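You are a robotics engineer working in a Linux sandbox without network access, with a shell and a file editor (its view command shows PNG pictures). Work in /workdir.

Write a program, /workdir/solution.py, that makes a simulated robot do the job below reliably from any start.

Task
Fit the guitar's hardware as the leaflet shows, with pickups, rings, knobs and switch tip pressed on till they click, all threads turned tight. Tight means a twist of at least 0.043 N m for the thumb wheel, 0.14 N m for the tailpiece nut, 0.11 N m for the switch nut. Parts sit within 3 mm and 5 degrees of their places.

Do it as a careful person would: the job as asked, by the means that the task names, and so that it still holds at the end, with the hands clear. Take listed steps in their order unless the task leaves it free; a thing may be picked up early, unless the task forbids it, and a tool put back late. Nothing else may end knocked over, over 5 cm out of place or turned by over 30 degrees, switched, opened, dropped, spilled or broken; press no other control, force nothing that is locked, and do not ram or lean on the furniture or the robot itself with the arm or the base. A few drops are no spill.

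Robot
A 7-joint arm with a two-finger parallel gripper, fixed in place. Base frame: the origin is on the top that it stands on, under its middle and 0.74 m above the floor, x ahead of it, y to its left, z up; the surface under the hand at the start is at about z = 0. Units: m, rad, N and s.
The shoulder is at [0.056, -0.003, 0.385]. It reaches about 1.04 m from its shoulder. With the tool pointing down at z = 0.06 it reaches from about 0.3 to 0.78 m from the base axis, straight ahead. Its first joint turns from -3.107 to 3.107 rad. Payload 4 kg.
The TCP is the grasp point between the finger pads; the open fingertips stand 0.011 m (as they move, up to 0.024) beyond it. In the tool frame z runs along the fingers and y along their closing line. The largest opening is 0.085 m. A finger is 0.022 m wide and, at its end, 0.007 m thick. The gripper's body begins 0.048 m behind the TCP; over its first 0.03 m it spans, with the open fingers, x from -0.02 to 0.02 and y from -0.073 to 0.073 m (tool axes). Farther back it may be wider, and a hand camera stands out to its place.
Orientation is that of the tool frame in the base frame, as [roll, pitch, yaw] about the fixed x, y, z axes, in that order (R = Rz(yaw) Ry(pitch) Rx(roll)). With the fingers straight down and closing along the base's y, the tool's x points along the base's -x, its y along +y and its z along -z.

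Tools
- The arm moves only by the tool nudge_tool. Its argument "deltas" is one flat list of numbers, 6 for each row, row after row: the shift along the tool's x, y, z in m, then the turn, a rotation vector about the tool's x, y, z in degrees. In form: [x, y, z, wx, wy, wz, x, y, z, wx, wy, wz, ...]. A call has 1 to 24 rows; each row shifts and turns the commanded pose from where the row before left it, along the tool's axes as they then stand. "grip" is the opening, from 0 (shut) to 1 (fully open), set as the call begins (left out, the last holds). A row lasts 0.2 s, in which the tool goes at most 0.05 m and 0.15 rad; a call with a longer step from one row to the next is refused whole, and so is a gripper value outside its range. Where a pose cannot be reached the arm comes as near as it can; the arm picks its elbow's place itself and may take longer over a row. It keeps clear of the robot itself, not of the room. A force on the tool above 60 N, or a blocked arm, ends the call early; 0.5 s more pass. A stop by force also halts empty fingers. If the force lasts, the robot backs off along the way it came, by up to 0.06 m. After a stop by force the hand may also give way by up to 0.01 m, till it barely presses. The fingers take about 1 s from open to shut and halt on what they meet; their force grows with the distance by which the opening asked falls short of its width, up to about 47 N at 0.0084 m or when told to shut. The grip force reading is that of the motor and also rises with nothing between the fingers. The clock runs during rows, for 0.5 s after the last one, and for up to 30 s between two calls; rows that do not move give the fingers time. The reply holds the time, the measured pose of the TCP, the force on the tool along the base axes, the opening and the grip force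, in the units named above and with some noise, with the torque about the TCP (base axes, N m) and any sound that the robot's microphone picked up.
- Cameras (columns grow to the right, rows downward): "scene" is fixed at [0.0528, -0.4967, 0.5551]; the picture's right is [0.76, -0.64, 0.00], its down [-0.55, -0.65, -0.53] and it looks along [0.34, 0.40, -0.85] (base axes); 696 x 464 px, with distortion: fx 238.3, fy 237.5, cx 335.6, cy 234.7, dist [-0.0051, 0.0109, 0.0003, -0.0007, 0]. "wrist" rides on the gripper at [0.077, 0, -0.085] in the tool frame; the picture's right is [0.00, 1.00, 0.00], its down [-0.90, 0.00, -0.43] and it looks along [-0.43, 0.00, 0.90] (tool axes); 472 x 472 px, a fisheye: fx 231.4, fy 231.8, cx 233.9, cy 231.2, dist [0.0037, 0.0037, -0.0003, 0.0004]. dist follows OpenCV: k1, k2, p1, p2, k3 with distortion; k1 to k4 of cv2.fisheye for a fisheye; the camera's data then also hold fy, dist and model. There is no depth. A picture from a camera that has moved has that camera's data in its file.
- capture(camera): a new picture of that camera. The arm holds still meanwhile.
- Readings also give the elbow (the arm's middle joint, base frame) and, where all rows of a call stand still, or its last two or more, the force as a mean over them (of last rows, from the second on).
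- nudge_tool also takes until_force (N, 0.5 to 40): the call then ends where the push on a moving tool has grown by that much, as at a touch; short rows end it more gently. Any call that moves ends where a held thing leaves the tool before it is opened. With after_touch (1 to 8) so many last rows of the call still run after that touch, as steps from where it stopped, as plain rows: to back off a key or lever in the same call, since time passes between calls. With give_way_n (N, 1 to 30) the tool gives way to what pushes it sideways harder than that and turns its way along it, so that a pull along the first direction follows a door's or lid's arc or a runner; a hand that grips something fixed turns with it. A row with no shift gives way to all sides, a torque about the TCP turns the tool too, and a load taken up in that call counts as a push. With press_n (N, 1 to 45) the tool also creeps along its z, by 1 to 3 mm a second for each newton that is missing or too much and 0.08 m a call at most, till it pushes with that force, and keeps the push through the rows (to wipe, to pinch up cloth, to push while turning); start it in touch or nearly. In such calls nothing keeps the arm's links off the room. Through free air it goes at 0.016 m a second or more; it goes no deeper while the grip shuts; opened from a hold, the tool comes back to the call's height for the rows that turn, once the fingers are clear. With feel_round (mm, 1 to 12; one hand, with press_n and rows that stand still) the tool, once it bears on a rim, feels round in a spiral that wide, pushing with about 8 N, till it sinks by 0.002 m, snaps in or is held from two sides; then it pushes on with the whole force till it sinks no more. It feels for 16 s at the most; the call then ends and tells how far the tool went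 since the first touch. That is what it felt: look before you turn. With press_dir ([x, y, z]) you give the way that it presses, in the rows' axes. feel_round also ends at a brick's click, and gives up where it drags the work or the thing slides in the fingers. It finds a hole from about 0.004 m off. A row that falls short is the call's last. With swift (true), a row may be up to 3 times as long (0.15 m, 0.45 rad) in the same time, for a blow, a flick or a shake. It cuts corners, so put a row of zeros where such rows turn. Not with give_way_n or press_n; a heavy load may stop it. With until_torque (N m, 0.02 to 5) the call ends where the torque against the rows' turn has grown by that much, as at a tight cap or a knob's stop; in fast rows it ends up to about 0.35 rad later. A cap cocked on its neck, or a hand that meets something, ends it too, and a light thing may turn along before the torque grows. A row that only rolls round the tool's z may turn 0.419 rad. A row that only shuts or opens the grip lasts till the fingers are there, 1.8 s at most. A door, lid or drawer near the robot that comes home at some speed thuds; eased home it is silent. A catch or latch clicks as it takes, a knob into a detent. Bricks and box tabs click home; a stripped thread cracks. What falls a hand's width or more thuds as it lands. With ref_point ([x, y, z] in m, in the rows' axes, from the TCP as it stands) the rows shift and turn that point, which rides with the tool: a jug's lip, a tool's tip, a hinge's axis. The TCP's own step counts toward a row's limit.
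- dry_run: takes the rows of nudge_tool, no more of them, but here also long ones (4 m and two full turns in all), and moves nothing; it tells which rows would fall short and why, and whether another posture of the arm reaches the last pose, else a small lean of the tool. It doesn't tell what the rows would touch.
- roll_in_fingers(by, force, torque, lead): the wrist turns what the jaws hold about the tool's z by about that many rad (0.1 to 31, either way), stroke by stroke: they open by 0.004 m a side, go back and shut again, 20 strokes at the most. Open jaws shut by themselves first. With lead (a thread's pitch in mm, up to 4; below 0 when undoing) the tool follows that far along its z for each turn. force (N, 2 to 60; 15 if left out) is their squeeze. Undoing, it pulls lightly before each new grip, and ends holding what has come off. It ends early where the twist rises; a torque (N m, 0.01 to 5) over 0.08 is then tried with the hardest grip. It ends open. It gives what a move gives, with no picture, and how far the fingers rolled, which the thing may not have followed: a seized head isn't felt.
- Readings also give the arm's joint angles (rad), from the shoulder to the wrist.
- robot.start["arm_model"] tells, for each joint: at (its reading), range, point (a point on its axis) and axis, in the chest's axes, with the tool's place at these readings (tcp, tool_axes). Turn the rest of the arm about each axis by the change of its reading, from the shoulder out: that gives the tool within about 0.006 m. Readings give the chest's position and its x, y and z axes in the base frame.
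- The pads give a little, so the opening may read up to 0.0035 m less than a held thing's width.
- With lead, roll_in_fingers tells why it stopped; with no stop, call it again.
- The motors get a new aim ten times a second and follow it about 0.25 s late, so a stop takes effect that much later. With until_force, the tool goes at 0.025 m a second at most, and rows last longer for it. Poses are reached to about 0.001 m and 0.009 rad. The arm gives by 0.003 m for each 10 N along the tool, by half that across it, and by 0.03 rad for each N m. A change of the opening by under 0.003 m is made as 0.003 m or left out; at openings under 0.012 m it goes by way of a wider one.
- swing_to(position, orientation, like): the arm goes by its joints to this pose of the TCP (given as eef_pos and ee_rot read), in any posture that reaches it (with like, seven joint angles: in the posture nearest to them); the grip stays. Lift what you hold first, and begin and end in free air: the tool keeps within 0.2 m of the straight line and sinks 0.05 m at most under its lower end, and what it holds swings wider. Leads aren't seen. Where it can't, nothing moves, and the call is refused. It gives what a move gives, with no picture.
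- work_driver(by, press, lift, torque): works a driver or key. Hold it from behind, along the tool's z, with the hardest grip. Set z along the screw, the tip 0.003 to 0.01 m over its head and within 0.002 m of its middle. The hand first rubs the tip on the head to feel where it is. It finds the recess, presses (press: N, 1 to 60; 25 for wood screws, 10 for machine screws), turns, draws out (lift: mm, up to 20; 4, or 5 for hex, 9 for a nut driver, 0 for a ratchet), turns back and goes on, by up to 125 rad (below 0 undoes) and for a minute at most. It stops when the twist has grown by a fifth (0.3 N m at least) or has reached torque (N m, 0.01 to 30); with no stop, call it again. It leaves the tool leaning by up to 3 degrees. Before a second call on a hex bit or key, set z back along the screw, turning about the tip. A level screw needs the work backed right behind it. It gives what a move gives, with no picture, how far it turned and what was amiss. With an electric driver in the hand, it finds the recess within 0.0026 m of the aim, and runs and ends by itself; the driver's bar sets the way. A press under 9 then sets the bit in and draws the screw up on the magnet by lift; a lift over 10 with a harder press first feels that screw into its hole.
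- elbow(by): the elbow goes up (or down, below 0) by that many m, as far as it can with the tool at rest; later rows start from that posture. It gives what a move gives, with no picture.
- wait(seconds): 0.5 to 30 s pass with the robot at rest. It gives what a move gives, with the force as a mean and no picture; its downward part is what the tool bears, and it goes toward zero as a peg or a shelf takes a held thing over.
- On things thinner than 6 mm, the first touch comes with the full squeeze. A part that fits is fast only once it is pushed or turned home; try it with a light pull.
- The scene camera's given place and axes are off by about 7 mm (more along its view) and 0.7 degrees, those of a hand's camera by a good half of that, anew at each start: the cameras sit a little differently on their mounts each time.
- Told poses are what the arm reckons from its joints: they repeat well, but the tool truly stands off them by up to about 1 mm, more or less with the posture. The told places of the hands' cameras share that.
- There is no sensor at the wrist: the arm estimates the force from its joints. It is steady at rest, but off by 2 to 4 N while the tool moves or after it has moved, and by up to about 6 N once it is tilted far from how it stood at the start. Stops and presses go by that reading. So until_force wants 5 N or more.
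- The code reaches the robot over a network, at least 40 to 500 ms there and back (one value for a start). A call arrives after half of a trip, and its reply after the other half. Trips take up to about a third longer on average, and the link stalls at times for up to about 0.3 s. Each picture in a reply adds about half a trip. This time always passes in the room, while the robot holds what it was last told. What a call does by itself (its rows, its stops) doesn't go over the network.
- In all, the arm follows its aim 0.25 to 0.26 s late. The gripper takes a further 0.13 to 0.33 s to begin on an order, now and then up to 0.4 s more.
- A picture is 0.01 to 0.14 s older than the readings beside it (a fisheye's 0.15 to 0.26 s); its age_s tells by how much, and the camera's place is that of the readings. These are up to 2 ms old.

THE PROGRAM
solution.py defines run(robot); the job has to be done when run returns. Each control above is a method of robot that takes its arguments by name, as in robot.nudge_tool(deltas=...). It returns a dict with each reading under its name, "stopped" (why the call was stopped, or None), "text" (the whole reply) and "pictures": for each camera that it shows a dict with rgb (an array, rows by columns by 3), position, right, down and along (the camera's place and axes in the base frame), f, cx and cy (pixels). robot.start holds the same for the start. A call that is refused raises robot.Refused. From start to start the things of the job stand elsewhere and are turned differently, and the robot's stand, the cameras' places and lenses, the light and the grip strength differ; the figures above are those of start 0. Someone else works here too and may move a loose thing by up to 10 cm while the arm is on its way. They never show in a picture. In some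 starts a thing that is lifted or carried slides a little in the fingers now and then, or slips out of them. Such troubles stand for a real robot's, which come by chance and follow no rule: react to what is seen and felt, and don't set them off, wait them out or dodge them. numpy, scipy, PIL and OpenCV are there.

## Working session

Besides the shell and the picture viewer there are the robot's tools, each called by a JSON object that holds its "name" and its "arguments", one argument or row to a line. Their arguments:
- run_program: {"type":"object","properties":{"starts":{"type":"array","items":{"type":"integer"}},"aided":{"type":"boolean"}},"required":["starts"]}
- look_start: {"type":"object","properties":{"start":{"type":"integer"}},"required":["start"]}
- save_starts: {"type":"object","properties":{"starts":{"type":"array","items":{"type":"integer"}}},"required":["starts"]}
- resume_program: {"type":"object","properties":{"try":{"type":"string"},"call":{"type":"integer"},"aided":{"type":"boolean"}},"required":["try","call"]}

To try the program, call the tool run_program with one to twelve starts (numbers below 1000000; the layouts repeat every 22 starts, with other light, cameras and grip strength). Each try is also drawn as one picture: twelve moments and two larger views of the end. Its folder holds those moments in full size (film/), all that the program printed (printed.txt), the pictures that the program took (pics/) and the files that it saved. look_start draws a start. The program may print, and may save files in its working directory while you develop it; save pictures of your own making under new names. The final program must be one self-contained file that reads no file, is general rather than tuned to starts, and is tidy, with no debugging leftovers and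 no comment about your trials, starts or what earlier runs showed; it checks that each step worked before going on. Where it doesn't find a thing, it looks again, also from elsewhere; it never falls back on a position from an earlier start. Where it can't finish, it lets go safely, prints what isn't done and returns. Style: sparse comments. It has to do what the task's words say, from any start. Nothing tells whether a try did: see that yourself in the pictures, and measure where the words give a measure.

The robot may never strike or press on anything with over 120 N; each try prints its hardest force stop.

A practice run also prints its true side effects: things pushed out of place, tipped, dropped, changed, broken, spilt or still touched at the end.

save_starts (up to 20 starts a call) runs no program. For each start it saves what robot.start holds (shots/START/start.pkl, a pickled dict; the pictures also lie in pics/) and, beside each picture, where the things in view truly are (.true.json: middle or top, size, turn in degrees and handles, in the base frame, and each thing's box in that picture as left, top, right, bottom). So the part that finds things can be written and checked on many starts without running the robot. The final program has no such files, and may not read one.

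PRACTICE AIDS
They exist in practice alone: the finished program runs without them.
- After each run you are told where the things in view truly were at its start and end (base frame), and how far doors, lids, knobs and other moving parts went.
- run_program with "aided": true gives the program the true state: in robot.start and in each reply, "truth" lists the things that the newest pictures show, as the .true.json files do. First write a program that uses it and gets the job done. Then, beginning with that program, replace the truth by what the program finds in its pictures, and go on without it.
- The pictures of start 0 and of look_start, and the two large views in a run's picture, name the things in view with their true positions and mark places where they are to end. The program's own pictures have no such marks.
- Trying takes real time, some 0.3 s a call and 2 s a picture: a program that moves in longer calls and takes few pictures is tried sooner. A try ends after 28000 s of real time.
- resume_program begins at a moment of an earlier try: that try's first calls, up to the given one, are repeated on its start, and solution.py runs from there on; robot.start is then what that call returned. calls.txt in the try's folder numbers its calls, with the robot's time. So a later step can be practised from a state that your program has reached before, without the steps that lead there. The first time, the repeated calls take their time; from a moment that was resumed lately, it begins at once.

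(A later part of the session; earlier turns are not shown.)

```bash
cd /workdir && cat src/e_parts.py src/f_room.py
```

```text
PAD = 11.0  # half of a finger's width
WIDEST = 75.0  # the most that the fingers take between them


@dataclass(frozen=True)
class Kind:
    """A kind of part. Catch, rest and home are heights of its underside over the guitar's top."""

    name: str
    size: tuple
    hold: float  # the fingertips' height over its underside
    catch: float  # where it stops if it misses its seat
    rest: float
    home: float
    straddle: float = 0.0  # the opening at which the fingertips meet its top
    thread: float = 0.0  # rad from rest to home
    twist: float = 0.0  # N m, with a margin
    squeeze: float = 9.0
    two_faced: bool = False  # looks the same upside down

    @property
    def round(self):
        return self.size[0] == self.size[1]

    @property
    def engaged(self):
        return max(self.rest, self.catch - 3)

    @property
    def clicks(self):
        return self.home < self.rest and not self.thread


WHEEL = Kind("thumb wheel", (19, 19, 6), -2.3, 22, 6.8, 3.8, straddle=10, thread=25, twist=0.1, two_faced=True)
TAILPIECE = Kind("tailpiece", (18, 102, 12), 3, 19.5, -0.2, -0.2, two_faced=True)
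CAP = Kind("tailpiece nut", (20, 20, 13), 1.5, 19.5, 17.3, 12.3, thread=37.5, twist=0.2)
BRIDGE = Kind("bridge", (14, 88, 12), 2, 22, 9.8, 9.8)
SILVER_PICKUP = Kind("silver pickup", (38, 70, 26), 16, 0, -12.2, -13.8)
BLACK_PICKUP = replace(SILVER_PICKUP, name="black pickup")
RING = Kind("pickup ring", (47, 90, 8), 4, 12, 0.8, -0.2, straddle=75, squeeze=3.5, two_faced=True)
PLATE = Kind("switch plate", (36, 36, 4), -1, 12, -0.2, -0.2, straddle=17, two_faced=True)
SWITCH_NUT = Kind("switch nut", (21, 21, 8), 1.5, 27.5, 13.8, 3.8, straddle=15, thread=37.5, twist=0.17,
                  two_faced=True)
TIP = Kind("switch tip", (12, 12, 19), 4, 27.5, 19, 18)
GOLD_KNOB = Kind("gold knob", (25, 25, 16), 3, 12.5, 2.8, 1.8)
BLACK_KNOB = replace(GOLD_KNOB, name="black knob")
RAIL = Kind("parts rail", (45, 200, 8), 0, 0, 0, 0)

# The leaflet's steps, with their places in the guitar's frame.
Job = namedtuple("Job", "kind x y")
JOBS = [Job(WHEEL, 37, 150), Job(WHEEL, -37, 150), Job(TAILPIECE, 0, 202),
        Job(CAP, 41, 202), Job(CAP, -41, 202), Job(BRIDGE, 0, 150),
        Job(SILVER_PICKUP, 0, 0), Job(BLACK_PICKUP, 0, 96), Job(RING, 0, 0), Job(RING, 0, 96),
        Job(PLATE, 80, -48), Job(SWITCH_NUT, 80, -48), Job(TIP, 80, -48),
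        Job(GOLD_KNOB, -88, 82), Job(GOLD_KNOB, -107.5, 138),
        Job(BLACK_KNOB, -114, 196), Job(BLACK_KNOB, -92, 252)]


def prism(place, yaw, size, top, corner=0.0, bottom=-50.0, run=0.0):
    """An upright solid with rounded corners; its -x face recedes by run for each mm of height."""
    return place[0], place[1], yaw, size[0] / 2, size[1] / 2, corner, bottom, top, run


def cylinder(place, diameter, top):
    return prism(place, 0, (diameter, diameter), top, diameter / 2)


@dataclass(eq=False)
class Part:
    """The axes run across it, along it, and to the side that is up when it is fitted."""

    kind: Kind
    centre: np.ndarray
    axes: np.ndarray
    score: float = 1.0
    tumbled: bool = False  # it may lie any way up

    @property
    def tilt(self):
        return math.acos(np.clip(self.axes[2, 2], -1, 1))

    @property
    def upright(self):
        return self.tilt < 0.1

    @property
    def flat(self):
        return abs(self.axes[2, 2]) > 0.995

    @property
    def regrips(self):
        """How many quarter turns in the fingers bring it upright; a long bar on its side goes by way of its end."""
        return 1 - self.axes[2, 2] + abs(self.axes[2, 0]) * (self.kind.size[1] > WIDEST)

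    def extent(self, direction):
        """Half of its size along a direction."""
        shares = np.abs(direction @ self.axes) * self.kind.size / 2
        return math.hypot(*shares[:2]) + shares[2] if self.kind.round else shares.sum()

    @property
    def bottom(self):
        return self.centre[2] - self.extent(UP)

    def corners(self):
        return self.centre + vec(*product((-0.5, 0, 0.5), repeat=3)) * self.kind.size @ self.axes.T

    def solid(self):
        yaw = bearing(self.axes[:, 2 if self.kind.round else int(abs(self.axes[2, 1]) < 0.9)])
        size = 2 * self.extent(heading(yaw)), 2 * self.extent(heading(yaw + PI / 2))
        corner = min(size) / 2 if self.kind.round and self.flat else 0
        return prism(self.centre, yaw, size, self.centre[2] + self.extent(UP), corner)

    def settled(self, support):
        """How it would come to rest on a level support."""
        down, size = -self.axes[2], vec(*self.kind.size)
        faces = np.diag(np.where(down < 0, -1.0, 1.0))
        if self.kind.round:
            faces[:2] = heading(bearing(down)), np.zeros(3)
        normal, foot = self.axes @ faces[np.argmax(faces @ down / size)], self.axes @ (size / 2 @ faces)
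        turn = rotation(heading(bearing(normal) + PI / 2) * math.acos(np.clip(-normal[2], -1, 1)))
        part = replace(self, axes=turn @ self.axes)
        part.centre = at_height(self.centre + foot - turn @ foot, support + part.extent(UP))
        return part


def seated(job, guitar, height, yaw=PI / 2):
    """The job's part on the guitar with its underside at this height."""
    centre = guitar.place(job.x, job.y, TOP + height + job.kind.size[2] / 2)
    return Part(job.kind, centre, spin(guitar.pose[2] + yaw))


class Grasp(namedtuple("Grasp", "offset turn width")):
    """A part's centre and axes in the tool's frame, and the width between the fingers."""

    @classmethod
    def of(cls, part, tcp, axes, width):
        return cls(axes.T @ (part.centre - tcp), axes.T @ part.axes, width)

    def pose(self, part):
        axes = part.axes @ self.turn.T
        return part.centre - axes @ self.offset, axes


def grip_pose(point, axes, width, low):
    """The tool's pose that grips a width at a point with the fingers' lowest corner at height low."""
    lean, drop = attitude(axes)[1], min(point[2] - low, 10)
    inset = min(PAD, max(drop, 1) / (2 * abs(math.sin(lean)) + 1e-9))
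    depth = (drop - inset * abs(math.sin(lean))) / math.cos(lean)
    return point - axes @ vec(math.copysign(PAD - inset, lean), 0, overhang(width) - depth), axes


def handles(part, odd):
    """How the fingers may close on a part: cost, directions, point, width, and the part as they turn it."""
    kind, (across, along, up) = part.kind, part.axes.T
    if kind.round and part.flat:
        yield 0, [heading(yaw) for yaw in np.arange(24) * PI / 12], part.centre, kind.size[0], part
        return
    lines = [(0, heading(bearing(up) + PI / 2) if kind.round else across, kind.size[0], 0, 0)]
    if odd and not kind.round:
        lines += [(0, along, kind.size[1], 0, 0), (0, up, kind.size[2], 0, 0)]
        lines += [(cost, across, kind.size[0], sign * offset, sign * skew) for sign in (1, -1)
                  for cost, offset, skew in ((2, 22, 0), (3, kind.size[1] / 2 - 5, 0), (3, 0, 0.4))]
    for (cost, axis, width, offset, skew), sign in product(lines, (1, -1)):
        if abs(axis[2]) < 0.72 and width < WIDEST:
            turn = spin(skew) @ rotation(heading(bearing(axis) + PI / 2) * math.asin(axis[2]))
            turned = replace(part, axes=turn @ part.axes)
            yield cost, [sign * turn @ axis], part.centre + offset * along, width, turned
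CAMERA = vec(77, 0, -85)
STAND_UP = (193, 420, 265)  # the leaflet and the plan, each on its sloping stand


def block(x, y, z, step, margin):
    """Rows of (x, y, z, margin) on the faces of a box."""
    lines = [np.linspace(*ends, math.ceil(abs(ends[1] - ends[0]) / step) + 1) for ends in (x, y, z)]
    points = np.stack(np.meshgrid(*lines), -1).reshape(-1, 3)
    points = points[(points[..., None] == vec(x, y, z)).any((1, 2))]
    return np.c_[points, np.full(len(points), margin)]


@lru_cache(None)
def hand_shape(opening):
    """The gripper, its camera and the wrist as points with margins, in the tool's frame."""
    y, tip = opening / 2, overhang(opening)
    half = np.vstack([block((-PAD, PAD), (y, y + 7), (tip - 10, tip), 3.7, 0),
                      block((-PAD, PAD), (y, y + 11.5), (tip - 22, tip - 16), 5.5, 0),
                      block((-PAD, PAD), (y, y + 15), (tip - 38, tip - 28), 7.5, 0.5),
                      block((-13, 13), (y + 3, y + 31), (tip - 58, tip - 46), 9, 2),
                      block((-18, 18), (y + 1, y + 12), (-60, tip - 40), 9, 2),
                      block((-18, 18), (12, max(60, y + 28)), (-87, -58), 12, 3),
                      block((-28, 28), (0, 40), (-140, -65), 14, 4),
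                      block((42, 100), (0, 20), (-120, -72), 14, 4),
                      block((-62, -40), (0, 20), (-145, -95), 20, 5),
                      block((45, 80), (0, 42), (-195, -160), 20, 6)])
    wrist = [(0, 0, z, 49) for z in range(-345, -150, 30)]
    return np.vstack([half, half * [1, -1, 1, 1], wrist])


def gaps(points, solids):
    """The level distance from each point to each solid's side, below zero within it."""
    x, y, yaw, half_x, half_y, corner, _, _, run = solids.T
    dx, dy = points[:, :1] - x, points[:, 1:2] - y
    along, across = dx * np.cos(yaw) + dy * np.sin(yaw), dy * np.cos(yaw) - dx * np.sin(yaw)
    along = np.maximum(along, run * points[:, 2:3] - along) - half_x + corner
    across = np.abs(across) - half_y + corner
    return (np.hypot(np.maximum(along, 0), np.maximum(across, 0))
            + np.minimum(np.maximum(along, across), 0) - corner)


def hand_points(tcp, axes, opening, load=None):
    """The hand's points at a pose, each lowered by its margin, and their margins."""
    shape = hand_shape(round(opening))
    shape = shape if load is None else np.vstack([shape, load])
    return tcp + shape[:, :3] @ axes.T - (shape[:, 3:] + 0.4) * UP, shape[:, 3]


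def clearance(solids, tcp, axes, opening, load=None):
    """The least level gap, up to 15 mm, between the hand and whatever stands as high as it."""
    points, margins = hand_points(tcp, axes, opening, load)
    if points[:, 2].min() < 0:
        return -1.0
    solids = solids[solids[:, 7] > points[:, 2].min()]
    solids = solids[gaps(at_height(tcp, 0)[None], solids)[0] < 140 + 350 * math.hypot(*axes[:2, 2])]
    level = points[:, 2:] < solids[:, 7]
    low = level.any(1)
    return np.where(level[low], gaps(points[low], solids) - margins[low, None], 15).min(initial=15)


def way_out(part, solids):
    """The lift and then the shift, or None, that bring a part out from under anything."""
    corners = part.corners()
    roofs = solids[(solids[:, 6] > part.centre[2]) & (gaps(corners, solids).min(0) < 3)]
    lift = min(32, roofs[:, 6].min(initial=999) - corners[:, 2].max() - 5)
    solids = solids[solids[:, 7] > part.bottom + lift - 2]
    for distance in (0, 12, 24, 40):
        shifts = [distance * heading(side) for side in np.arange(12) * PI / 6]
        room, shift = max(((gaps(corners + shift, solids).min(), shift) for shift in shifts), key=first)
        if room > 3:
            return lift, shift
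    return lift, None


def set_downs(kind, grasp):
    """The costs, leans and heights of its centre at which to let a held part go, those that right it first."""
    options = []
    for lean in np.arange(-1.05, 0.86, 0.05):
        part = Part(kind, np.zeros(3), pointing(0, lean) @ grasp.turn)
        rest, height = part.settled(0), part.extent(UP)
        fall = max(0, 0.1 - height - hand_points(*grasp.pose(part), grasp.width)[0][:, 2].min())
        cost = 12 * rest.regrips + 10 * angle_between(part.axes, rest.axes) + abs(lean) + fall ** 2 / 10
        options.append((cost, lean, height + fall))
    return sorted(options)


def hidden(solids, eye, points):
    """Which points a solid hides from the eye."""
    blocked = np.zeros(len(points), bool)
    if len(points):
        middle = points.mean(0)
        way = middle + np.linspace(0, 1, 8)[:, None] * (eye - middle)
        solids = solids[gaps(way, solids).min(0) < np.linalg.norm(points - middle, axis=1).max() + 25]
    for z in np.geomspace(12, eye[2], 24):
        cut = solids[(solids[:, 6] <= z) & (z <= solids[:, 7])]
        if len(cut):
            share = (z - points[:, 2:]) / (eye[2] - points[:, 2:])
            blocked |= (share[:, 0] > 0) & (gaps(points + share * (eye - points), cut) < 0).any(1)
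    return blocked


class Room:
    """What stands on the table, as far as it is known. The table's frame is where the guitar lay at first."""

    def __init__(self, shoulder):
        self.guitar, self.frame, self.rail, self.stand_ups, self.walls = None, None, None, [], []
        self.loose, self.doubts, self.fitted = [], [], []
        self.mount = [prism((15, 45), 0, (215, 350), 101, bottom=70), cylinder((0, 0), 230, 70),
                      cylinder(shoulder, 110, 450), cylinder((-58, 172), 70, 1500)]

    def place(self, x, y, z=0.0):
        return placed(self.frame, vec(x, y, z))

    def on_guitar(self, x, y, size, top, corner=0.0, bottom=-50.0):
        return prism(self.guitar.place(x, y), self.guitar.pose[2], size, top, corner, bottom)

    def neck(self):
        shaft = [self.on_guitar(0, -85.5 - 109 * i, (55 - 2.7 * i, 109), 55.5, bottom=32) for i in range(4)]
        return shaft + [self.on_guitar(0, -533, (124, 140), 59, bottom=24)]

    def body(self):
        """The body as blocks round its cavities."""
        blocks = [(-2, 210, (298, 188), 75), (78, -40, (100, 122), 25), (0, 48, (150, 56), 0),
                  (0, -46, (150, 52), 0), (-75, 60, (78, 266), 20), (75, 60, (78, 266), 20),
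                  (-90, 150, (96, 140), 35), (86, 150, (96, 140), 35)]
        return ([self.on_guitar(x, y, size, TOP, corner) for x, y, size, corner in blocks]
                + [self.on_guitar(0, 60, (220, 260), TOP + SILVER_PICKUP.home, 25)])

    def screens(self):
        """The large solids, which may hide a part."""
        return np.array(self.mount + self.stand_ups + self.neck() + self.body())

    def fitted_parts(self):
        return [seated(job, self.guitar, job.kind.home) for job in self.fitted]

    def shelves(self):
        """The solids that a part may lie on."""
        solids = [prism(self.place(0, 110), self.frame[2], (335, 455), 3)] + self.body() + self.neck()
        if self.rail is not None:
            solids += [self.rail.solid()]
            solids += [cylinder(self.rail.centre + y * self.rail.axes[:, 1], 13, 16) for y in (-75, -25, 25, 75)]
        return solids + [part.solid() for part in self.fitted_parts()]

    def supports(self, place):
        """The heights at which a part at this place may lie, from low to high."""
        solids = np.array(self.shelves())
        depths = -gaps(at_height(place, 0)[None], solids)[0]
        floor = solids[(depths > 12) & (solids[:, 6] < 0), 7].max(initial=0)
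        return sorted({floor, *solids[(depths > -4) & (solids[:, 7] > floor), 7]})

    def solids(self, without=None):
        solids = self.mount + self.walls + self.stand_ups
        if self.guitar is not None:
            solids += self.shelves() + [part.solid() for part in self.loose if part is not without]
            solids += [cylinder(self.guitar.place(job.x, job.y), 6, TOP + job.kind.catch)
                       for job in JOBS if job.kind.round and job.kind is not PLATE]
        return np.array(solids)

    def turned(self, turn):
        """The room as it would be with the guitar turned by this much from how it lay at first."""
        room = copy(self)
        room.guitar = copy(self.guitar)
        pivot, yaw = self.guitar.place(0, PIVOT), self.frame[2] + turn
        room.guitar.pose = vec(*(pivot - PIVOT * heading(yaw + PI / 2))[:2], yaw)
        return room

    def is_lookalike(self, part):
        """Whether what seems a part is rather a picture on the leaflet or a tuner."""
        solids = self.stand_ups + self.neck()[-1:] * (part.kind in (CAP, SWITCH_NUT))
        return gaps(at_height(part.centre, 0)[None], np.array(solids)).min() < 3

    def is_crowded(self):
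        """Whether the guitar comes too near to another thing on the table."""
        others = np.array(self.mount + self.stand_ups + [
            part.solid() for part in self.loose + [self.rail] if part and part.bottom < 30])
        rim = [(x, y, 0) for x, y in OUTLINE] + list(product((-28, 28), range(-460, -80, 15), [29]))
        rim = placed(self.guitar.pose, vec(*rim, *product((-62, 0, 62), range(-600, -460, 15), [22])))
        return ((gaps(rim, others) < 5) & (rim[:, 2:] < others[:, 7])).any()
```

```bash
cd /workdir && cat src/g_vision.py
```

```text
# How the parts look: hue, lightness range, (inset, height) of their rims, and the marks
# (x, y, width, length) on their tops and undersides.
Look = namedtuple("Look", "hue light rims marks bores", defaults=((), ()))
GREY, CHROME, CREAM = (0.005, 0.01), (-0.005, 0.0), (0.02, 0.05)
GOLD, ORANGE, WOOD = (0.1, 0.22), (0.22, 0.09), (0.11, 0.08)
POLES = [(x, y, 5, 5) for x in (-9, 9) for y in np.arange(-2.5, 3) * 10.25]
SADDLES, SADDLES_HUE = [(0, 0, 5.5, 59)], (0.06, 0.13)


def holes(diameter, *places):
    return [(0, y, diameter, diameter) for y in places or (0,)]


LOOKS = {
    WHEEL: Look(GOLD, (30, 255), [(0.5, 0), (0.5, 6.3)], holes(5.3), holes(5.3)),
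    TAILPIECE: Look(GREY, (10, 90), [(0, 0), (0, 12)], holes(7.3, -41, 41), holes(7.3, -41, 41)),
    CAP: Look(CHROME, (50, 255), [(0.2, 0), (0.8, 8), (2.7, 11.5)], (), holes(6.5)),
    BRIDGE: Look(GREY, (50, 255), [(0.3, 0), (0, 9.3)], holes(6.6, -37, 37) + SADDLES, holes(6.6, -37, 37)),
    SILVER_PICKUP: Look(GREY, (55, 255), [(0.5, 0), (0.5, 26)], POLES),
    BLACK_PICKUP: Look(GREY, (5, 70), [(0.5, 0), (0.5, 26)], POLES),
    RING: Look(CREAM, (50, 255), [(0, 0), (0, 8)], [(0, 0, 39, 71)], [(0, 0, 39, 71)]),
    PLATE: Look(CREAM, (60, 255), [(0, 0), (0, 4)], holes(12.5), holes(12.5)),
    SWITCH_NUT: Look(GREY, (40, 255), [(0.3, 0), (0.3, 8)], holes(12.4), holes(12.4)),
    TIP: Look(ORANGE, (30, 200), [(0, 0), (0, 13), (2.3, 19)], (), holes(4.5)),
    GOLD_KNOB: Look(GOLD, (30, 255), [(0.5, 0), (1.2, 15.6)], (), holes(6.5)),
    BLACK_KNOB: Look(GREY, (5, 70), [(0.5, 0), (1.2, 15.6)], (), holes(6.5)),
    RAIL: Look(WOOD, (40, 200), [(0, 0), (0, 8)]),
}


def polygon(width, length, z, count=24):
    if width != length:
        return np.c_[rectangle(width, length), np.full(4, z)]
    return vec(*(at_height(heading(2 * PI * i / count) * width / 2, z) for i in range(count)))


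@lru_cache(None)
def wire_model(kind):
    """Points on a part's edges, each with its tangent and the normals of the two faces that meet there.

    A tangent's length is its weight, and a part's long edges weigh no more than its short ones."""
    (width, length, height), look, rows = kind.size, LOOKS[kind], []

    def add(starts, ends, ones, others):
        for start, end, one, other in zip(*np.broadcast_arrays(starts, ends, ones, others)):
            count = math.ceil(np.linalg.norm(end - start) / 4.8)
            tangent = (end - start) / count * [1, width / length, 1]
            rows.extend((start + (end - start) * (i + 0.5) / count, tangent, one, other) for i in range(count))

    rims = [polygon(width - 2 * inset, length - 2 * inset, z - height / 2) for inset, z in look.rims]
    faces = [np.cross(np.roll(low, -1, 0) - low, high - low) for low, high in zip(rims, rims[1:])]
    faces = [-UP] + [face / np.linalg.norm(face, axis=1, keepdims=True) for face in faces] + [UP]
    for rim, below, above in zip(rims, faces, faces[1:]):
        add(rim, np.roll(rim, -1, 0), below, above)
    for low, high, face in zip(rims, rims[1:], faces[1:]):
        add(low, high, face, np.roll(face, 1, 0))
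    for marks, rim, normal in ((look.marks, rims[-1], UP), (look.bores, rims[0], -UP)):
        for x, y, *size in marks:
            mark = polygon(*size, rim[0, 2], 12) + [x, y, 0]
            add(mark, np.roll(mark, -1, 0), normal, normal)
    return np.array(rows).transpose(1, 0, 2)


def visible_edges(part, view, solids):
    """The edge points that a view shows, the edges' directions in it, and their weights."""
    points, tangents, ones, others = wire_model(part.kind) @ part.axes.T
    sight = view.place - part.centre - points
    sight /= np.linalg.norm(sight, axis=1, keepdims=True)
    one, other, bend = (ones * sight).sum(1), (others * sight).sum(1), (ones * others).sum(1)
    inner = (np.minimum(one, other) > 0.15) * np.where(bend > 0.999, 1, 0.5 * (bend < 0.93))
    weights = np.where(one * other < 0, 1, inner)
    points, tangents, weights = points[weights > 0], tangents[weights > 0], weights[weights > 0]
    pixels = view.pixels(points + part.centre)
    run = (view.pixels(points + part.centre + tangents) - pixels) @ [1, 1j]
    shown = view.shows(pixels) & ~hidden(solids, view.place, points + part.centre)
    weights = weights * np.abs(run) / (weights * np.abs(run)).sum()
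    return points[shown], -np.exp(-2j * np.angle(run[shown])), weights[shown]


def blanked(view, parts, solids):
    """The view without the edges of these parts."""
    view, mask = copy(view), np.ones((*view.rgb.shape[:2], 1), np.float32)
    for part in parts:
        radius = round(1 + 2 * view.focal[0] / np.linalg.norm(view.place - part.centre))
        for pixel in view.pixels(part.centre + visible_edges(part, view, solids)[0]):
            cv2.circle(mask, pixel.round().astype(int).tolist(), radius, 0, -1)
    view.edges = [field * mask for field in view.edges]
    return view


def align(part, views, solids, spread, rounds=9):
    """Moves a part's model onto the edges in the views. Returns it with how well it fits as its score."""
    random, part, spread = np.random.default_rng(0), replace(part), vec(*spread)
    for step in range(rounds):
        if step % 3 == 0:
            models = [(view, *visible_edges(part, view, solids), part.axes) for view in views]
        tries = random.normal(size=(90, 6)) * spread * (np.arange(90) > 0)[:, None]
        scores, total = np.zeros(len(tries)), 0.25
        for view, points, directions, weights, axes in models:
            if len(points):
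                points = points @ axes @ part.axes.T
                moved = part.centre + points + tries[:, None, :3] + np.cross(tries[:, None, 3:], points)
                field = view.sample(view.pixels(moved), view.edges[step >= rounds // 3]) @ [1, 1j]
                scores += (field * directions).real @ weights
                total += weights.sum()
        best = tries[np.argsort(-scores)[:9]]
        mean = np.linspace(0.2, 0.0222, 9) @ best
        part.centre, part.axes = part.centre + mean[:3], rotation(mean[3:]) @ part.axes
        spread, part.score = 0.4 * spread + 0.6 * best.std(0), scores.max() / total
    return part


def hue_of(rgb):
    return -np.diff(rgb, axis=-1) / (rgb.sum(-1, keepdims=True) + 15)


def part_colours(part, views, solids):
    """The part's median colour in each view, taken just inside its edges."""
    points, tangents, ones, others = wire_model(part.kind)
    outer = (ones * others).sum(1) < 0.9
    steps = 2 * tangents / np.linalg.norm(tangents, axis=1, keepdims=True)
    points = np.vstack([(points + np.cross(normals, steps))[outer] for normals in (-ones, others)])
    points = points @ part.axes.T + part.centre
    normals, colours = np.vstack([ones[outer], others[outer]]) @ part.axes.T, []
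    for view in views:
        sight, pixels = view.place - points, view.pixels(points)
        seen = ((normals * sight).sum(1) > 0.3 * np.linalg.norm(sight, axis=1)) & view.shows(pixels)
        seen &= ~hidden(solids, view.place, points)
        if seen.sum() > 4:
            colours.append(np.median(view.sample(pixels[None, seen])[0], 0))
    return np.array(colours).reshape(-1, 3)


def colour_match(part, views, solids):
    """From 0 to 1, how well the colours suit the kind. Glare in a view or two does not count."""
    look, colours = LOOKS[part.kind], part_colours(part, views, solids)
    if not len(colours):
        return 0.0
    hue_gap = np.quantile(np.linalg.norm(hue_of(colours) - look.hue, axis=1), 0.3)
    light = np.quantile(colours.mean(1), 0.35)
    light_gap = math.log(np.clip(light, *look.light) / (light + 1e-3))
    match = math.exp(-(hue_gap / (0.06 + 0.25 * math.hypot(*look.hue))) ** 2 - (light_gap / 0.5) ** 2)
    return match * (saddle_match(part, views) if part.kind is BRIDGE else 1)


def saddle_match(part, views):
    """Over 1 if gold is seen where the bridge shows its saddles, and under 1 if not."""
    saddles = part.centre + vec(*((0, y, 5) for _, y, _, _ in POLES[:6])) @ part.axes.T
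    gold = []
    for view in views:
        sight, pixels = view.place - part.centre, view.pixels(saddles)
        if part.axes[:, 2] @ sight > -0.1 * np.linalg.norm(sight):
            gold += list((hue_of(view.sample(pixels[None])[0]).sum(1) > 0.12)[view.shows(pixels)])
    return 0.7 + 0.6 * np.mean(gold) if gold else 1.0


def read_poles(part, views):
    """The pickup as its upper face shows it. Poles are brighter than a black cover and darker than a silver one."""
    axes, contrasts = part.axes if part.tilt < PI / 2 else part.axes @ FLIP, [0.0]
    poles = vec(*((x, y, 13) for x, y, _, _ in POLES))
    for view in views:
        on, off = (view.pixels(part.centre + points @ axes.T) for points in (poles, poles * [0.45, 1, 1]))
        light = view.sample(np.stack([on, off])).sum(2) + 9
        contrasts += list(np.log(light[0] / light[1])[view.shows(on)])
    contrast = np.mean(contrasts)
    if part.tumbled and abs(contrast) < 0.09:
        return replace(part, axes=axes @ FLIP)
    return replace(part, axes=axes, kind=BLACK_PICKUP if contrast > 0 else SILVER_PICKUP)


def resting(kind, tumbled):
    """The ways that a part can lie on a level, as axes."""
    step = min(7 / kind.size[1], 0.35)
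    faces = [0.0, PI] if tumbled and not kind.two_faced else [0.0]
    ways = list(product([0.0] if kind.round else np.arange(0, PI, step), faces))
    if kind is TIP or (tumbled and kind.size[2] > kind.size[0] / 4):
        ways += [(yaw, PI / 2) for yaw in np.arange(0, 2 * PI, step)]
    return [spin(yaw) @ rotation([0, roll, 0]) for yaw, roll in ways]


def leaning(axes):
    return [rotation(tilt * heading(side)) @ axes for tilt in (0.25, 0.52) for side in np.arange(12) * PI / 6]


def rolls(bridge):
    """The bridge on each of its long sides and aslant on its saddles, with its length where it is."""
    along = bridge.axes[:, 1]
    across = np.cross(along, UP if abs(along[2]) < 0.9 else bridge.axes[:, 2])
    across /= np.linalg.norm(across)
    for roll, height in ((0, 6), (PI / 2, 7), (-PI / 2, 7), (PI, 6), (2.5, 7), (-2.5, 7)):
        axes = np.c_[across, along, np.cross(across, along)] @ rotation([0, roll, 0])
        yield replace(bridge, axes=axes, centre=bridge.centre + (height - 6.5) * UP)


def sweep(kind, turns, feet, views, solids):
    """A part for each of these turns, on the one of these points where it fits best."""
    parts, middle = [], feet.mean(0)
    for axes in turns:
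        part, scores, total = Part(kind, middle, axes), np.zeros(len(feet)), 0.25
        rise = part.extent(UP) * UP
        part.centre = middle + rise
        for view in views:
            points, directions, weights = visible_edges(part, view, solids)
            if len(points):
                offsets = view.pixels(part.centre + points) - view.pixels(part.centre)
                field = view.sample(view.pixels(feet + rise)[:, None] + offsets, view.edges[0])
                scores += field.reshape(len(feet), -1) @ np.float32((weights * directions.conj()).view(float))
                total += weights.sum()
        parts.append(Part(kind, feet[scores.argmax()] + rise, axes, scores.max() / total))
    return best_first(parts)


def recognise(guess, views, room):
    """The part of the guess's kind that best explains the views near it."""
    kind, solids, supports = guess.kind, room.screens(), room.supports(guess.centre)
    may_lean = guess.tumbled or (kind in (WHEEL, PLATE, SWITCH_NUT) and RAIL.size[2] in supports)
    starts = []
    if may_lean or kind is TIP:
        turns, heights = resting(kind, guess.tumbled), supports
        if guess.tumbled:
            turns += leaning(guess.axes)
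            heights = np.arange(guess.centre[2] + 3, max(-2, guess.centre[2] - 16 - max(kind.size) / 4), -3)
        elif may_lean:
            turns += leaning(np.eye(3))
            heights = supports + [z + 3 for z in supports]
        feet = np.vstack([grid(guess.centre, 7.5, 1.5, z).reshape(-1, 3) for z in heights])
        starts = sweep(kind, turns, feet, views, solids)[:5]
    level = [guess.settled(z) for z in supports]
    level += [part.settled(min(supports, key=lambda z: abs(z - part.bottom))) for part in starts]
    fits = [align(part, views, solids, (2.5, 2.5, 0, 0, 0, 0 if kind.round and part.flat else 3 / max(kind.size)))
            for part in level]
    for start in starts if may_lean else ():
        part = align(start, views, solids, (1, 1, 1, *[2.5 / max(kind.size)] * 3))
        part.score *= 0.92
        fits.append(part.settled(part.bottom) if part.flat else part)
    part = max(fits, key=lambda part: part.score * (1 if part.tilt < 1 or kind is TIP else 0.92))
    if kind is BRIDGE and guess.tumbled:
        part = max((align(rolled, views, solids, (1.5, 1.5, 1.2, 0, 0, 0.01)) for rolled in rolls(part)),
                   key=lambda part: part.score * saddle_match(part, views))
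    # A part that toppled off its edge lies on the face toward which it fell.
    fall = at_height(part.centre - guess.centre, 0) @ guess.axes[:, 2] * (abs(guess.axes[2, 2]) < 0.3)
    if kind.two_faced and part.axes[:, 2] @ (guess.axes[:, 2] - fall / 10 * UP) < 0:
        part.axes = part.axes @ FLIP
    part.tumbled = guess.tumbled
    if kind in (SILVER_PICKUP, BLACK_PICKUP) and abs(part.axes[2, 2]) > 0.6:
        part = read_poles(part, views)
    return replace(part, score=part.score * colour_match(part, views, solids))


def nearest_views(views, point, solids, count=5):
    views = [view for view in views if view.shows(view.pixels(point))]
    return sorted(views, key=lambda view: np.linalg.norm(view.place - point) ** 2 / view.place[2]
                  + 400 * hidden(solids, view.place, point[None])[0])[:count]


def layer(views, solids, points):
    """The edges and hues that the views agree on at a level grid of points."""
    edges, hues, count = 0, 0, 0.3
    for view in views:
        rgb, shown = view.plan(points)
        coarse = points[2::5, 2::5].reshape(-1, 3)
        near = np.linalg.norm(coarse - view.place, axis=1) < 1.65 * view.place[2]
        near[near] = ~hidden(solids, view.place, coarse[near])
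        near = cv2.resize(np.float32(near).reshape(points[2::5, 2::5].shape[:2]), shown.shape[::-1])
        weight = cv2.erode(near * shown, np.ones((3, 3)))[..., None]
        edges, hues, count = edges + weight * edge_field(rgb), hues + weight * hue_of(rgb), count + weight
    return edges / count, hues / count


def rim_scores(kind, yaw, edges, step):
    """How well the edges of a part's top match at each place of a layer."""
    points, tangents, _, others = wire_model(kind) @ spin(yaw).T
    half = math.ceil(math.hypot(*kind.size[:2]) / 2 / step) + 2
    kernel, top = np.zeros((2 * half + 1,) * 2, complex), others[:, 2] > 0.99
    run = tangents[top] @ [1, 1j, 0]
    for share in (-0.33, 0, 0.33):
        columns, rows = np.round((points[top] + share * tangents[top])[:, :2] / step + half).astype(int).T
        np.add.at(kernel, (rows, columns), -run ** 2 / np.abs(run) / np.abs(run).sum() / 3)
    return sum(cv2.filter2D(edges[..., i], -1, part, borderType=cv2.BORDER_CONSTANT)
               for i, part in enumerate((kernel.real, kernel.imag)))


def guesses(kind, layers):
    """The likeliest places and yaws of a kind; a layer is (points, yaw, step, edges, hues)."""
    found = []
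    for points, turn, step, edges, hues in layers:
        yaws = [0.0] if kind.round else np.arange(0, PI, 7 / kind.size[1])
        best, best_yaw = np.full(edges.shape[:2], -1.0), np.zeros(edges.shape[:2])
        for yaw in yaws:
            scores = rim_scores(kind, yaw, edges, step)
            best_yaw[scores > best] = yaw
            best = np.maximum(best, scores)
        if kind.round or kind is BRIDGE:
            hue, radius = (SADDLES_HUE, 1.5) if kind is BRIDGE else (LOOKS[kind].hue, kind.size[0] / 2 - 3)
            band = cv2.circle(np.zeros((25, 25)), (12, 12), round(radius / step), 1)
            gap = np.linalg.norm(cv2.filter2D(hues, -1, band / band.sum()) - hue, axis=2)
            best = (best + 0.2 * (kind is TIP)) * np.exp(-(gap / (0.06 + 0.4 * math.hypot(*hue))) ** 2)
        peaks = (best == cv2.dilate(best, np.ones((9, 9)))) & (best > 0.1)
        found += [Part(kind, place, spin(turn + yaw), score)
                  for place, yaw, score in zip(points[peaks], best_yaw[peaks], best[peaks])]
    return distinct(best_first(found)[:60])


def clash(one, other):
    """Whether two parts claim the same place."""
    if one.kind is not other.kind and any(part.tumbled and not part.flat for part in (one, other)):
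        return np.linalg.norm(one.centre - other.centre) < 10
    return any(gaps(a.centre[None], np.array([b.solid()]))[0, 0] < max(min(a.kind.size[:2]) / 2 - 12, -2.5)
               for a, b in ((one, other), (other, one)))


def distinct(parts, known=()):
    """The parts that clash with none before them and with no known one."""
    kept = list(known)
    for part in parts:
        if not any(clash(part, other) for other in kept):
            kept.append(part)
    return kept[len(known):]


def best_first(parts):
    return sorted(parts, key=lambda part: -part.score)


def find_parts(views, room, kinds, box):
    """The parts of each kind that may stand on the table, within a box of the table's frame."""
    solids, step, pose, heights = room.screens(), 1.6, room.frame, vec(7, 14, 23)
    x, y = np.meshgrid(*(np.arange(*ends, step) for ends in box))
    grids = [placed(pose, np.dstack([x, y, np.full_like(x, z)])) for z in heights]
    layers = [(points, pose[2], step, *layer(views, solids, points)) for points in grids]
    for kind in kinds:
        own = [layers[np.argmin(np.abs(heights - kind.size[2]))]]
        found = [guess for guess in guesses(kind, layers if kind.round else own) if room.supports(guess.centre)[0] < 20]
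        yield from (recognise(guess, nearest_views(views, guess.centre, solids), room)
                    for guess in found[:10 if kind.round else 6])


def find_stray(views, room, kind, box, tumbled):
    """Where a part may have got to within a box of the table's frame, on the table or on anything else."""
    solids, found = room.screens(), []
    known = [part for part in room.loose if part.score > 0.4] + room.fitted_parts()
    views = [blanked(view, known, solids) for view in views]
    for x, y in product(*(np.arange(low + 20, high, 40) for low, high in box)):
        middle = room.place(x, y)
        levels = {z for corner in rectangle(30, 30) for z in room.supports(room.place(*(corner + (x, y))))}
        for z in {8 * (z // 8): z for z in sorted(levels, reverse=True)}.values():
            near = nearest_views(views, at_height(middle, z + 8), solids, 4)
            feet = placed(room.frame, grid((x, y), 20, 2.0, z).reshape(-1, 3))
            for part in distinct(sweep(kind, resting(kind, tumbled), feet, near, solids[:0])[:8])[:2]:
                found.append(replace(part, score=part.score * colour_match(part, near, solids)))
    found = distinct(best_first(found)[:40], [doubt for doubt in room.doubts if doubt.kind is kind])
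    return [recognise(replace(guess, tumbled=tumbled), nearest_views(views, guess.centre, solids), room)
            for guess in found[:8]]


def measure(guess, views, room):
    """What close views show near a guess: a part of its kind or of a similar one, or None."""
    similar = WHEEL, CAP, SWITCH_NUT, GOLD_KNOB, BLACK_KNOB
    views = [blanked(view, room.fitted_parts(), room.screens()) for view in views]
    part = best_first(recognise(replace(guess, kind=kind), views, room)
                      for kind in (similar if guess.kind in similar else [guess.kind]))[0]
    return part if part.score > 0.27 else None


def find_stand_ups(views, pose):
    """The solids of the leaflet and the plan, by their white feet beyond the guitar's mat."""
    depth, length, height = STAND_UP
    x, y = np.meshgrid(np.arange(170, 330, 1.5), np.arange(-680, 680, 5.0))
    steps = []
    for view in views:
        rgb, shown = view.plan(placed(pose, np.dstack([x, y, 0 * x])))
        light = np.log(rgb.mean(2) + 10)
        steps.append(np.ma.array(cv2.Sobel(light, -1, 1, 0, ksize=1), mask=~shown))
    steps, feet = np.clip(np.ma.median(np.ma.stack(steps), 0).filled(0), 0, 0.2), []
    for slope in np.arange(-0.2, 0.2, 0.005):
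        line = np.zeros((length // 5, 61), np.float32)
        columns = 30 + slope * np.linspace(-0.5, 0.5, len(line)) * length / 1.5
        line[np.arange(len(line)), columns.round().astype(int)] = 1
        match = cv2.filter2D(steps, -1, line / len(line), borderType=cv2.BORDER_CONSTANT)
        feet += zip(match.max(1), x[0, match.argmax(1)], y[:, 0], np.full(len(y), -slope))
    solids, taken = [], []
    for score, foot_x, foot_y, yaw in sorted(feet, reverse=True):
        if score > 0.08 and all(abs(foot_y - other) > 0.9 * length for other in taken):
            taken.append(foot_y)
            middle = placed(pose, vec(foot_x, foot_y, 0) + depth / 2 * heading(yaw))
            solids.append(prism(middle, pose[2] + yaw, (depth, length + 20), height, run=depth / height))
    return solids[:2]
```

```bash
cd /workdir && cat src/h_pilot.py src/i_scout.py
```

```text
CARRY = 125.0


def both_ways(*values):
    return [0.0] + [sign * value for value in values for sign in (1, -1)]


class Pilot(Arm):
    """Chooses poses and ways that keep the hand clear of the room."""

    def __init__(self, robot):
        super().__init__(robot)
        self.room, self.load, self.shunned = Room(self.chain.shoulder), None, []

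    def inward(self, point):
        return bearing(self.chain.shoulder - point)

    def effort(self, tcp, axes):
        """How awkward a pose is, with the way up from it."""
        _, azimuth, _, roll, lean = self.chain.polar(tcp, axes)
        near, far = sorted(self.chain.span(at_height(tcp, z), axes) for z in (tcp[2], max(tcp[2], CARRY)))
        if near < 252 or far > 705 or abs(roll) > 2.85 or azimuth > 2:
            return math.inf
        failures = sum(apart(tcp, place) < 15 and angle_between(axes, turn) < 0.2 for place, turn in self.shunned)
        cramped = max(0, 262 - near, far - 690) / 20 + 5 * max(0, azimuth - 1.35)
        return 5 * abs(lean) + 0.15 * roll ** 2 + cramped + 1.5 * failures

    def easiest(self, poses, opening, solids, least=1.5):
        """The cost of the easiest pose that is in reach and clear, and that pose or None."""
        best = math.inf, None
        for effort, pose in sorted(((self.effort(*pose), pose) for pose in poses), key=first):
            if effort >= best[0]:
                break
            room = clearance(solids, *pose, opening)
            cost = effort + (max(0, 10 - room) / 5) ** 2
            if room >= least and cost < best[0] and all(
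                    self.chain.posture(at_height(pose[0], z), pose[1]) is not None
                    for z in {pose[0][2], max(pose[0][2], CARRY)}):
                best = cost, pose
        return best

    def route(self, tcp, axes):
        """Poses with their postures that lead from over the hand to over a goal."""
        solids = self.room.solids()
        for detour, height, split in product((False, True), (CARRY, 160, 230, 310), (1, 3)):
            ends = [(at_height(place, max(place[2], height)), turn) for place, turn in (self.aim, (tcp, axes))]
            stops, poses = [self.chain.polar(*end) for end in ends], ends[:1]
            if detour:
                stops[1:1] = [vec(330, *stop[1:4], 0) for stop in stops]
            for start, end in zip(stops, stops[1:]):
                legs = split * (1 + int(np.abs(end - start)[[1, 3]].max() / 1.7))
                poses += [self.chain.from_polar(*state) for state in np.linspace(start, end, legs + 1)[1:]]
            poses[-1] = ends[1]
            postures = [self.chain.posture(*pose) for pose in poses]
            if poses[0][0][2] < self.aim[0][2] + 10 or postures[0] is None:
                postures[0] = self.joints
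            if any(posture is None for posture in postures):
                continue
            way = [joints for a, b in zip(postures, postures[1:]) for joints in np.linspace(a, b, 4 + 20 // split)]
            if all(clearance(solids, *self.chain.forward(joints)[:2], self.opening, self.load) > 5
                   for joints in way[1:]):
                return poses, postures
        raise Refusal("there is no clear way")

    def travel(self, tcp, axes):
        """Goes up, across and gently down. A pose that it does not get to is shunned from then on."""
        self.shunned.append((tcp, axes))
        poses, postures = self.route(tcp, axes)
        if poses[0][0][2] > self.aim[0][2] + 2:
            self.move(poses[0][0], step=20)
        for pose, posture in zip(poses[1:], postures[1:]):
            self.swing(*pose, posture)
        if tcp[2] < self.aim[0][2] - 1 and not self.move(tcp, step=10, until_force=12):
            raise Trouble("something is in the hand's way")
        self.shunned.pop()

    def look_from(self, eye, target, yaws=None):
        """A view of the target with the camera at the eye, or None if there is none to be had."""
        poses = []
        for yaw, lean in product(yaws or self.inward(eye) + vec(*both_ways(0.5, 1, 1.5, 2, 2.5)),
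                                 both_ways(0.12, 0.25, 0.4, 0.55)):
            axes = pointing(yaw, lean)
            x, y, z = axes.T @ (target - eye)
            if -0.25 < math.atan2(-x, z) < 0.33 and abs(y) < 0.9 * z:
                poses.append((eye - axes @ CAMERA, axes))
        _, pose = self.easiest([pose for pose in poses if pose[0][2] > 58], self.opening, self.room.solids(), 9)
        if pose is None:
            return None
        try:
            self.travel(*pose)
        except Refusal:
            return None
        return self.look()

    def look_round(self, target, count, distances, slopes):
        """Views of the target from several sides."""
        solids, views = self.room.screens(), []
        eyes = [(i + j, target + distance * (math.sin(slope) * heading(side) + math.cos(slope) * UP))
                for (i, distance), (j, slope) in product(enumerate(distances), enumerate(slopes))
                for side in self.inward(target) + PI / 2 + np.arange(12) * PI / 6]
        eyes = [(rank + 100 * hidden(solids, eye, target[None])[0], eye) for rank, eye in eyes]

        def cost(option):
            rank, eye = option
            turns = [bearing(eye - target) - bearing(view.place - target) for view in views]
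            return rank + 4 * sum(max(0, math.cos(turn) + 0.5) for turn in turns)

        while eyes and len(views) < count:
            eyes.sort(key=cost)
            views += filter(None, [self.look_from(eyes.pop(0)[1], target)])
        return views
# The part of the table round the guitar that is searched, in the table's frame.
AREA = (-400, 300), (-600, 560)


class Scout(Pilot):
    """Finds the guitar and the parts."""

    astray = None  # a part that is not where it was thought to be

    def find_guitar(self):
        views = []
        for azimuths in ((-0.7, 0, 0.7), (1.2, 0.35, -0.35, -1.2)):
            for azimuth in azimuths:
                self.travel(at_height(self.chain.shoulder + 250 * heading(azimuth), 380), pointing(azimuth + PI))
                views.append(self.look())
            gains = white_balance(views)
            self.gains = self.gains * gains
            for view in views:
                view.rgb *= gains
            pose = spot_guitar(views)
            if pose is not None:
                return pose, views
        raise Trouble("the guitar was not found")

    def calibrate(self):
        """Finds the guitar, and from its cavities how the camera sits on the hand."""
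        pose, views = self.find_guitar()
        room = self.room
        guitar = room.guitar = Guitar(pose)
        room.frame = pose
        room.walls = [prism(room.place(0, AREA[1][0] - 530), pose[2], (3000, 1000), 2000)]
        room.stand_ups = [prism(room.place(172 + 500, 0), pose[2], (1000, 3000), 2000, run=STAND_UP[0] / STAND_UP[2])]
        close = []
        for turn, x, y in ((PI, 80, 48), (PI / 2, 40, 25), (0.5, -15, 60), (-PI / 2, 40, 95)):
            for z in (300, 205):
                close += filter(None, [self.look_from(guitar.place(x, y, z), guitar.place(x, y),
                                                      [pose[2] + turn + extra for extra in both_ways(0.3, 0.6)])])
        if len(close) < 4 or guitar.fit(close, self.mount, (16, 8, 4, 2)) < 0.5:
            raise Trouble("the guitar's cavities were not seen well")
        for view in views:
            view.remount(self.mount)
        guitar.trace_edge(close + views)
        room.frame = guitar.pose

    def register(self):
        """Measures the guitar's pose anew."""
        guitar = self.room.guitar
        self.grip(85)
        for least in (0.65, 0.5):
            views = list(filter(None, (self.look_from(guitar.place(x, y, 290), guitar.place(x, y))
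                                       for x, y in ((50, 10), (0, 110), (50, 210)))))
            if guitar.fit(views, reaches=(25, 12, 5, 2)) > least:
                return
            guitar.pose = self.find_guitar()[0]
        raise Trouble("the guitar's edges were not seen well")

    def check_guitar(self, job):
        """Makes sure where the job's place is. Returns whether it was thought to be there."""
        guitar = self.room.guitar
        pose, place = guitar.pose, guitar.place(job.x, job.y)
        self.grip(85)
        view = self.look_from(guitar.place(45, 90, 300), guitar.place(45, 90))
        if view and guitar.fit([view], reaches=(5, 2)) > 0.5 and apart(guitar.place(job.x, job.y), place) < 1.3:
            guitar.pose = pose
        else:
            self.register()
        return apart(guitar.place(job.x, job.y), place) < 2.5

    def survey(self, shift=0.0, missing=None):
        """Looks over the whole area, and under the neck, and notes what lies there."""
        self.grip(85)
        room, place, rows = self.room, self.room.place, np.arange(-520 + shift, 520, 165)
        shots = [((x - shift / 2, y, 310), (x, y, 0))
                 for x, way in ((125, -1), (-85, 1), (-280, -1)) for y in rows[::way]]
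        shots += [((x, y + shift / 2, 170), (0, y, 0))
                  for x, y in ((-150, -400), (-150, -200), (130, -200), (130, -400))]
        views = list(filter(None, (self.look_from(place(*eye), place(*target)) for eye, target in shots)))
        if not views:
            raise Trouble("the table could not be looked over")
        stand_ups = find_stand_ups(views, room.frame)
        if len(stand_ups) == 2:
            room.stand_ups = stand_ups
        if room.rail is None:
            rails = best_first(find_parts(views, room, [RAIL], AREA))
            room.rail = next((rail for rail in rails if rail.score > 0.25), None)
        kinds = dict.fromkeys(BLACK_PICKUP if job.kind is SILVER_PICKUP else job.kind
                              for job in JOBS if job not in room.fitted)
        room.doubts = []
        self.note(replace(part, tumbled=part.kind is missing) for part in find_parts(views, room, kinds, AREA))
        if missing:
            self.note(replace(part, tumbled=True) for part in find_stray(views, room, missing, AREA, True))

    def search(self):
        """Looks round the place where a part went astray."""
        self.grip(85)
        room, lost = self.room, self.astray
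        target = at_height(lost.centre, room.supports(lost.centre)[-1] + 15)
        views = self.look_round(target, 4, (270, 330, 400), (0.3, 0.5, 0.15))
        box = [(middle - 140, middle + 140) for middle in unplaced(room.frame, target)[:2]]
        found = find_stray(views, room, lost.kind, box, lost.tumbled)
        if lost.bottom < 1 and lost not in room.doubts:
            found.append(recognise(lost, views, room))
        self.note(replace(part, tumbled=lost.tumbled or apart(part.centre, target) < 15) for part in found)
        self.astray = None

    def note(self, found):
        """Keeps the parts that are sure, and as many likely ones as are still wanted."""
        room = self.room
        wanted = [job.kind for job in JOBS if job not in room.fitted]
        found = [part for part in found if part.score > 0.17 and not room.is_lookalike(part)
                 and not any(part.kind is doubt.kind and clash(part, doubt) for doubt in room.doubts)]
        parts, room.loose = best_first(found + room.loose), []
        for part in parts:
            if part.kind in wanted and distinct([part], room.loose):
                wanted.remove(part.kind)
                room.loose.append(part)
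        room.loose += distinct([part for part in parts if part.score > 0.4 and part.bottom < 30], room.loose)

    def inspect(self, guess):
        """Measures a part from close by. Returns it, or None if it is not there."""
        self.grip(85)
        room = self.room
        views = self.look_round(guess.centre, 3 + guess.tumbled, (175, 215, 270), (0.33, 0.55, 0.8))
        part = measure(guess, views, room)
        room.loose.remove(guess)
        if part and part.kind is guess.kind and not room.is_lookalike(part):
            part.score = 1.0
            room.loose = distinct([part] + room.loose)
            return part
        room.doubts.append(guess)
        self.note(filter(None, [part]))
        self.astray = guess
        return None
```

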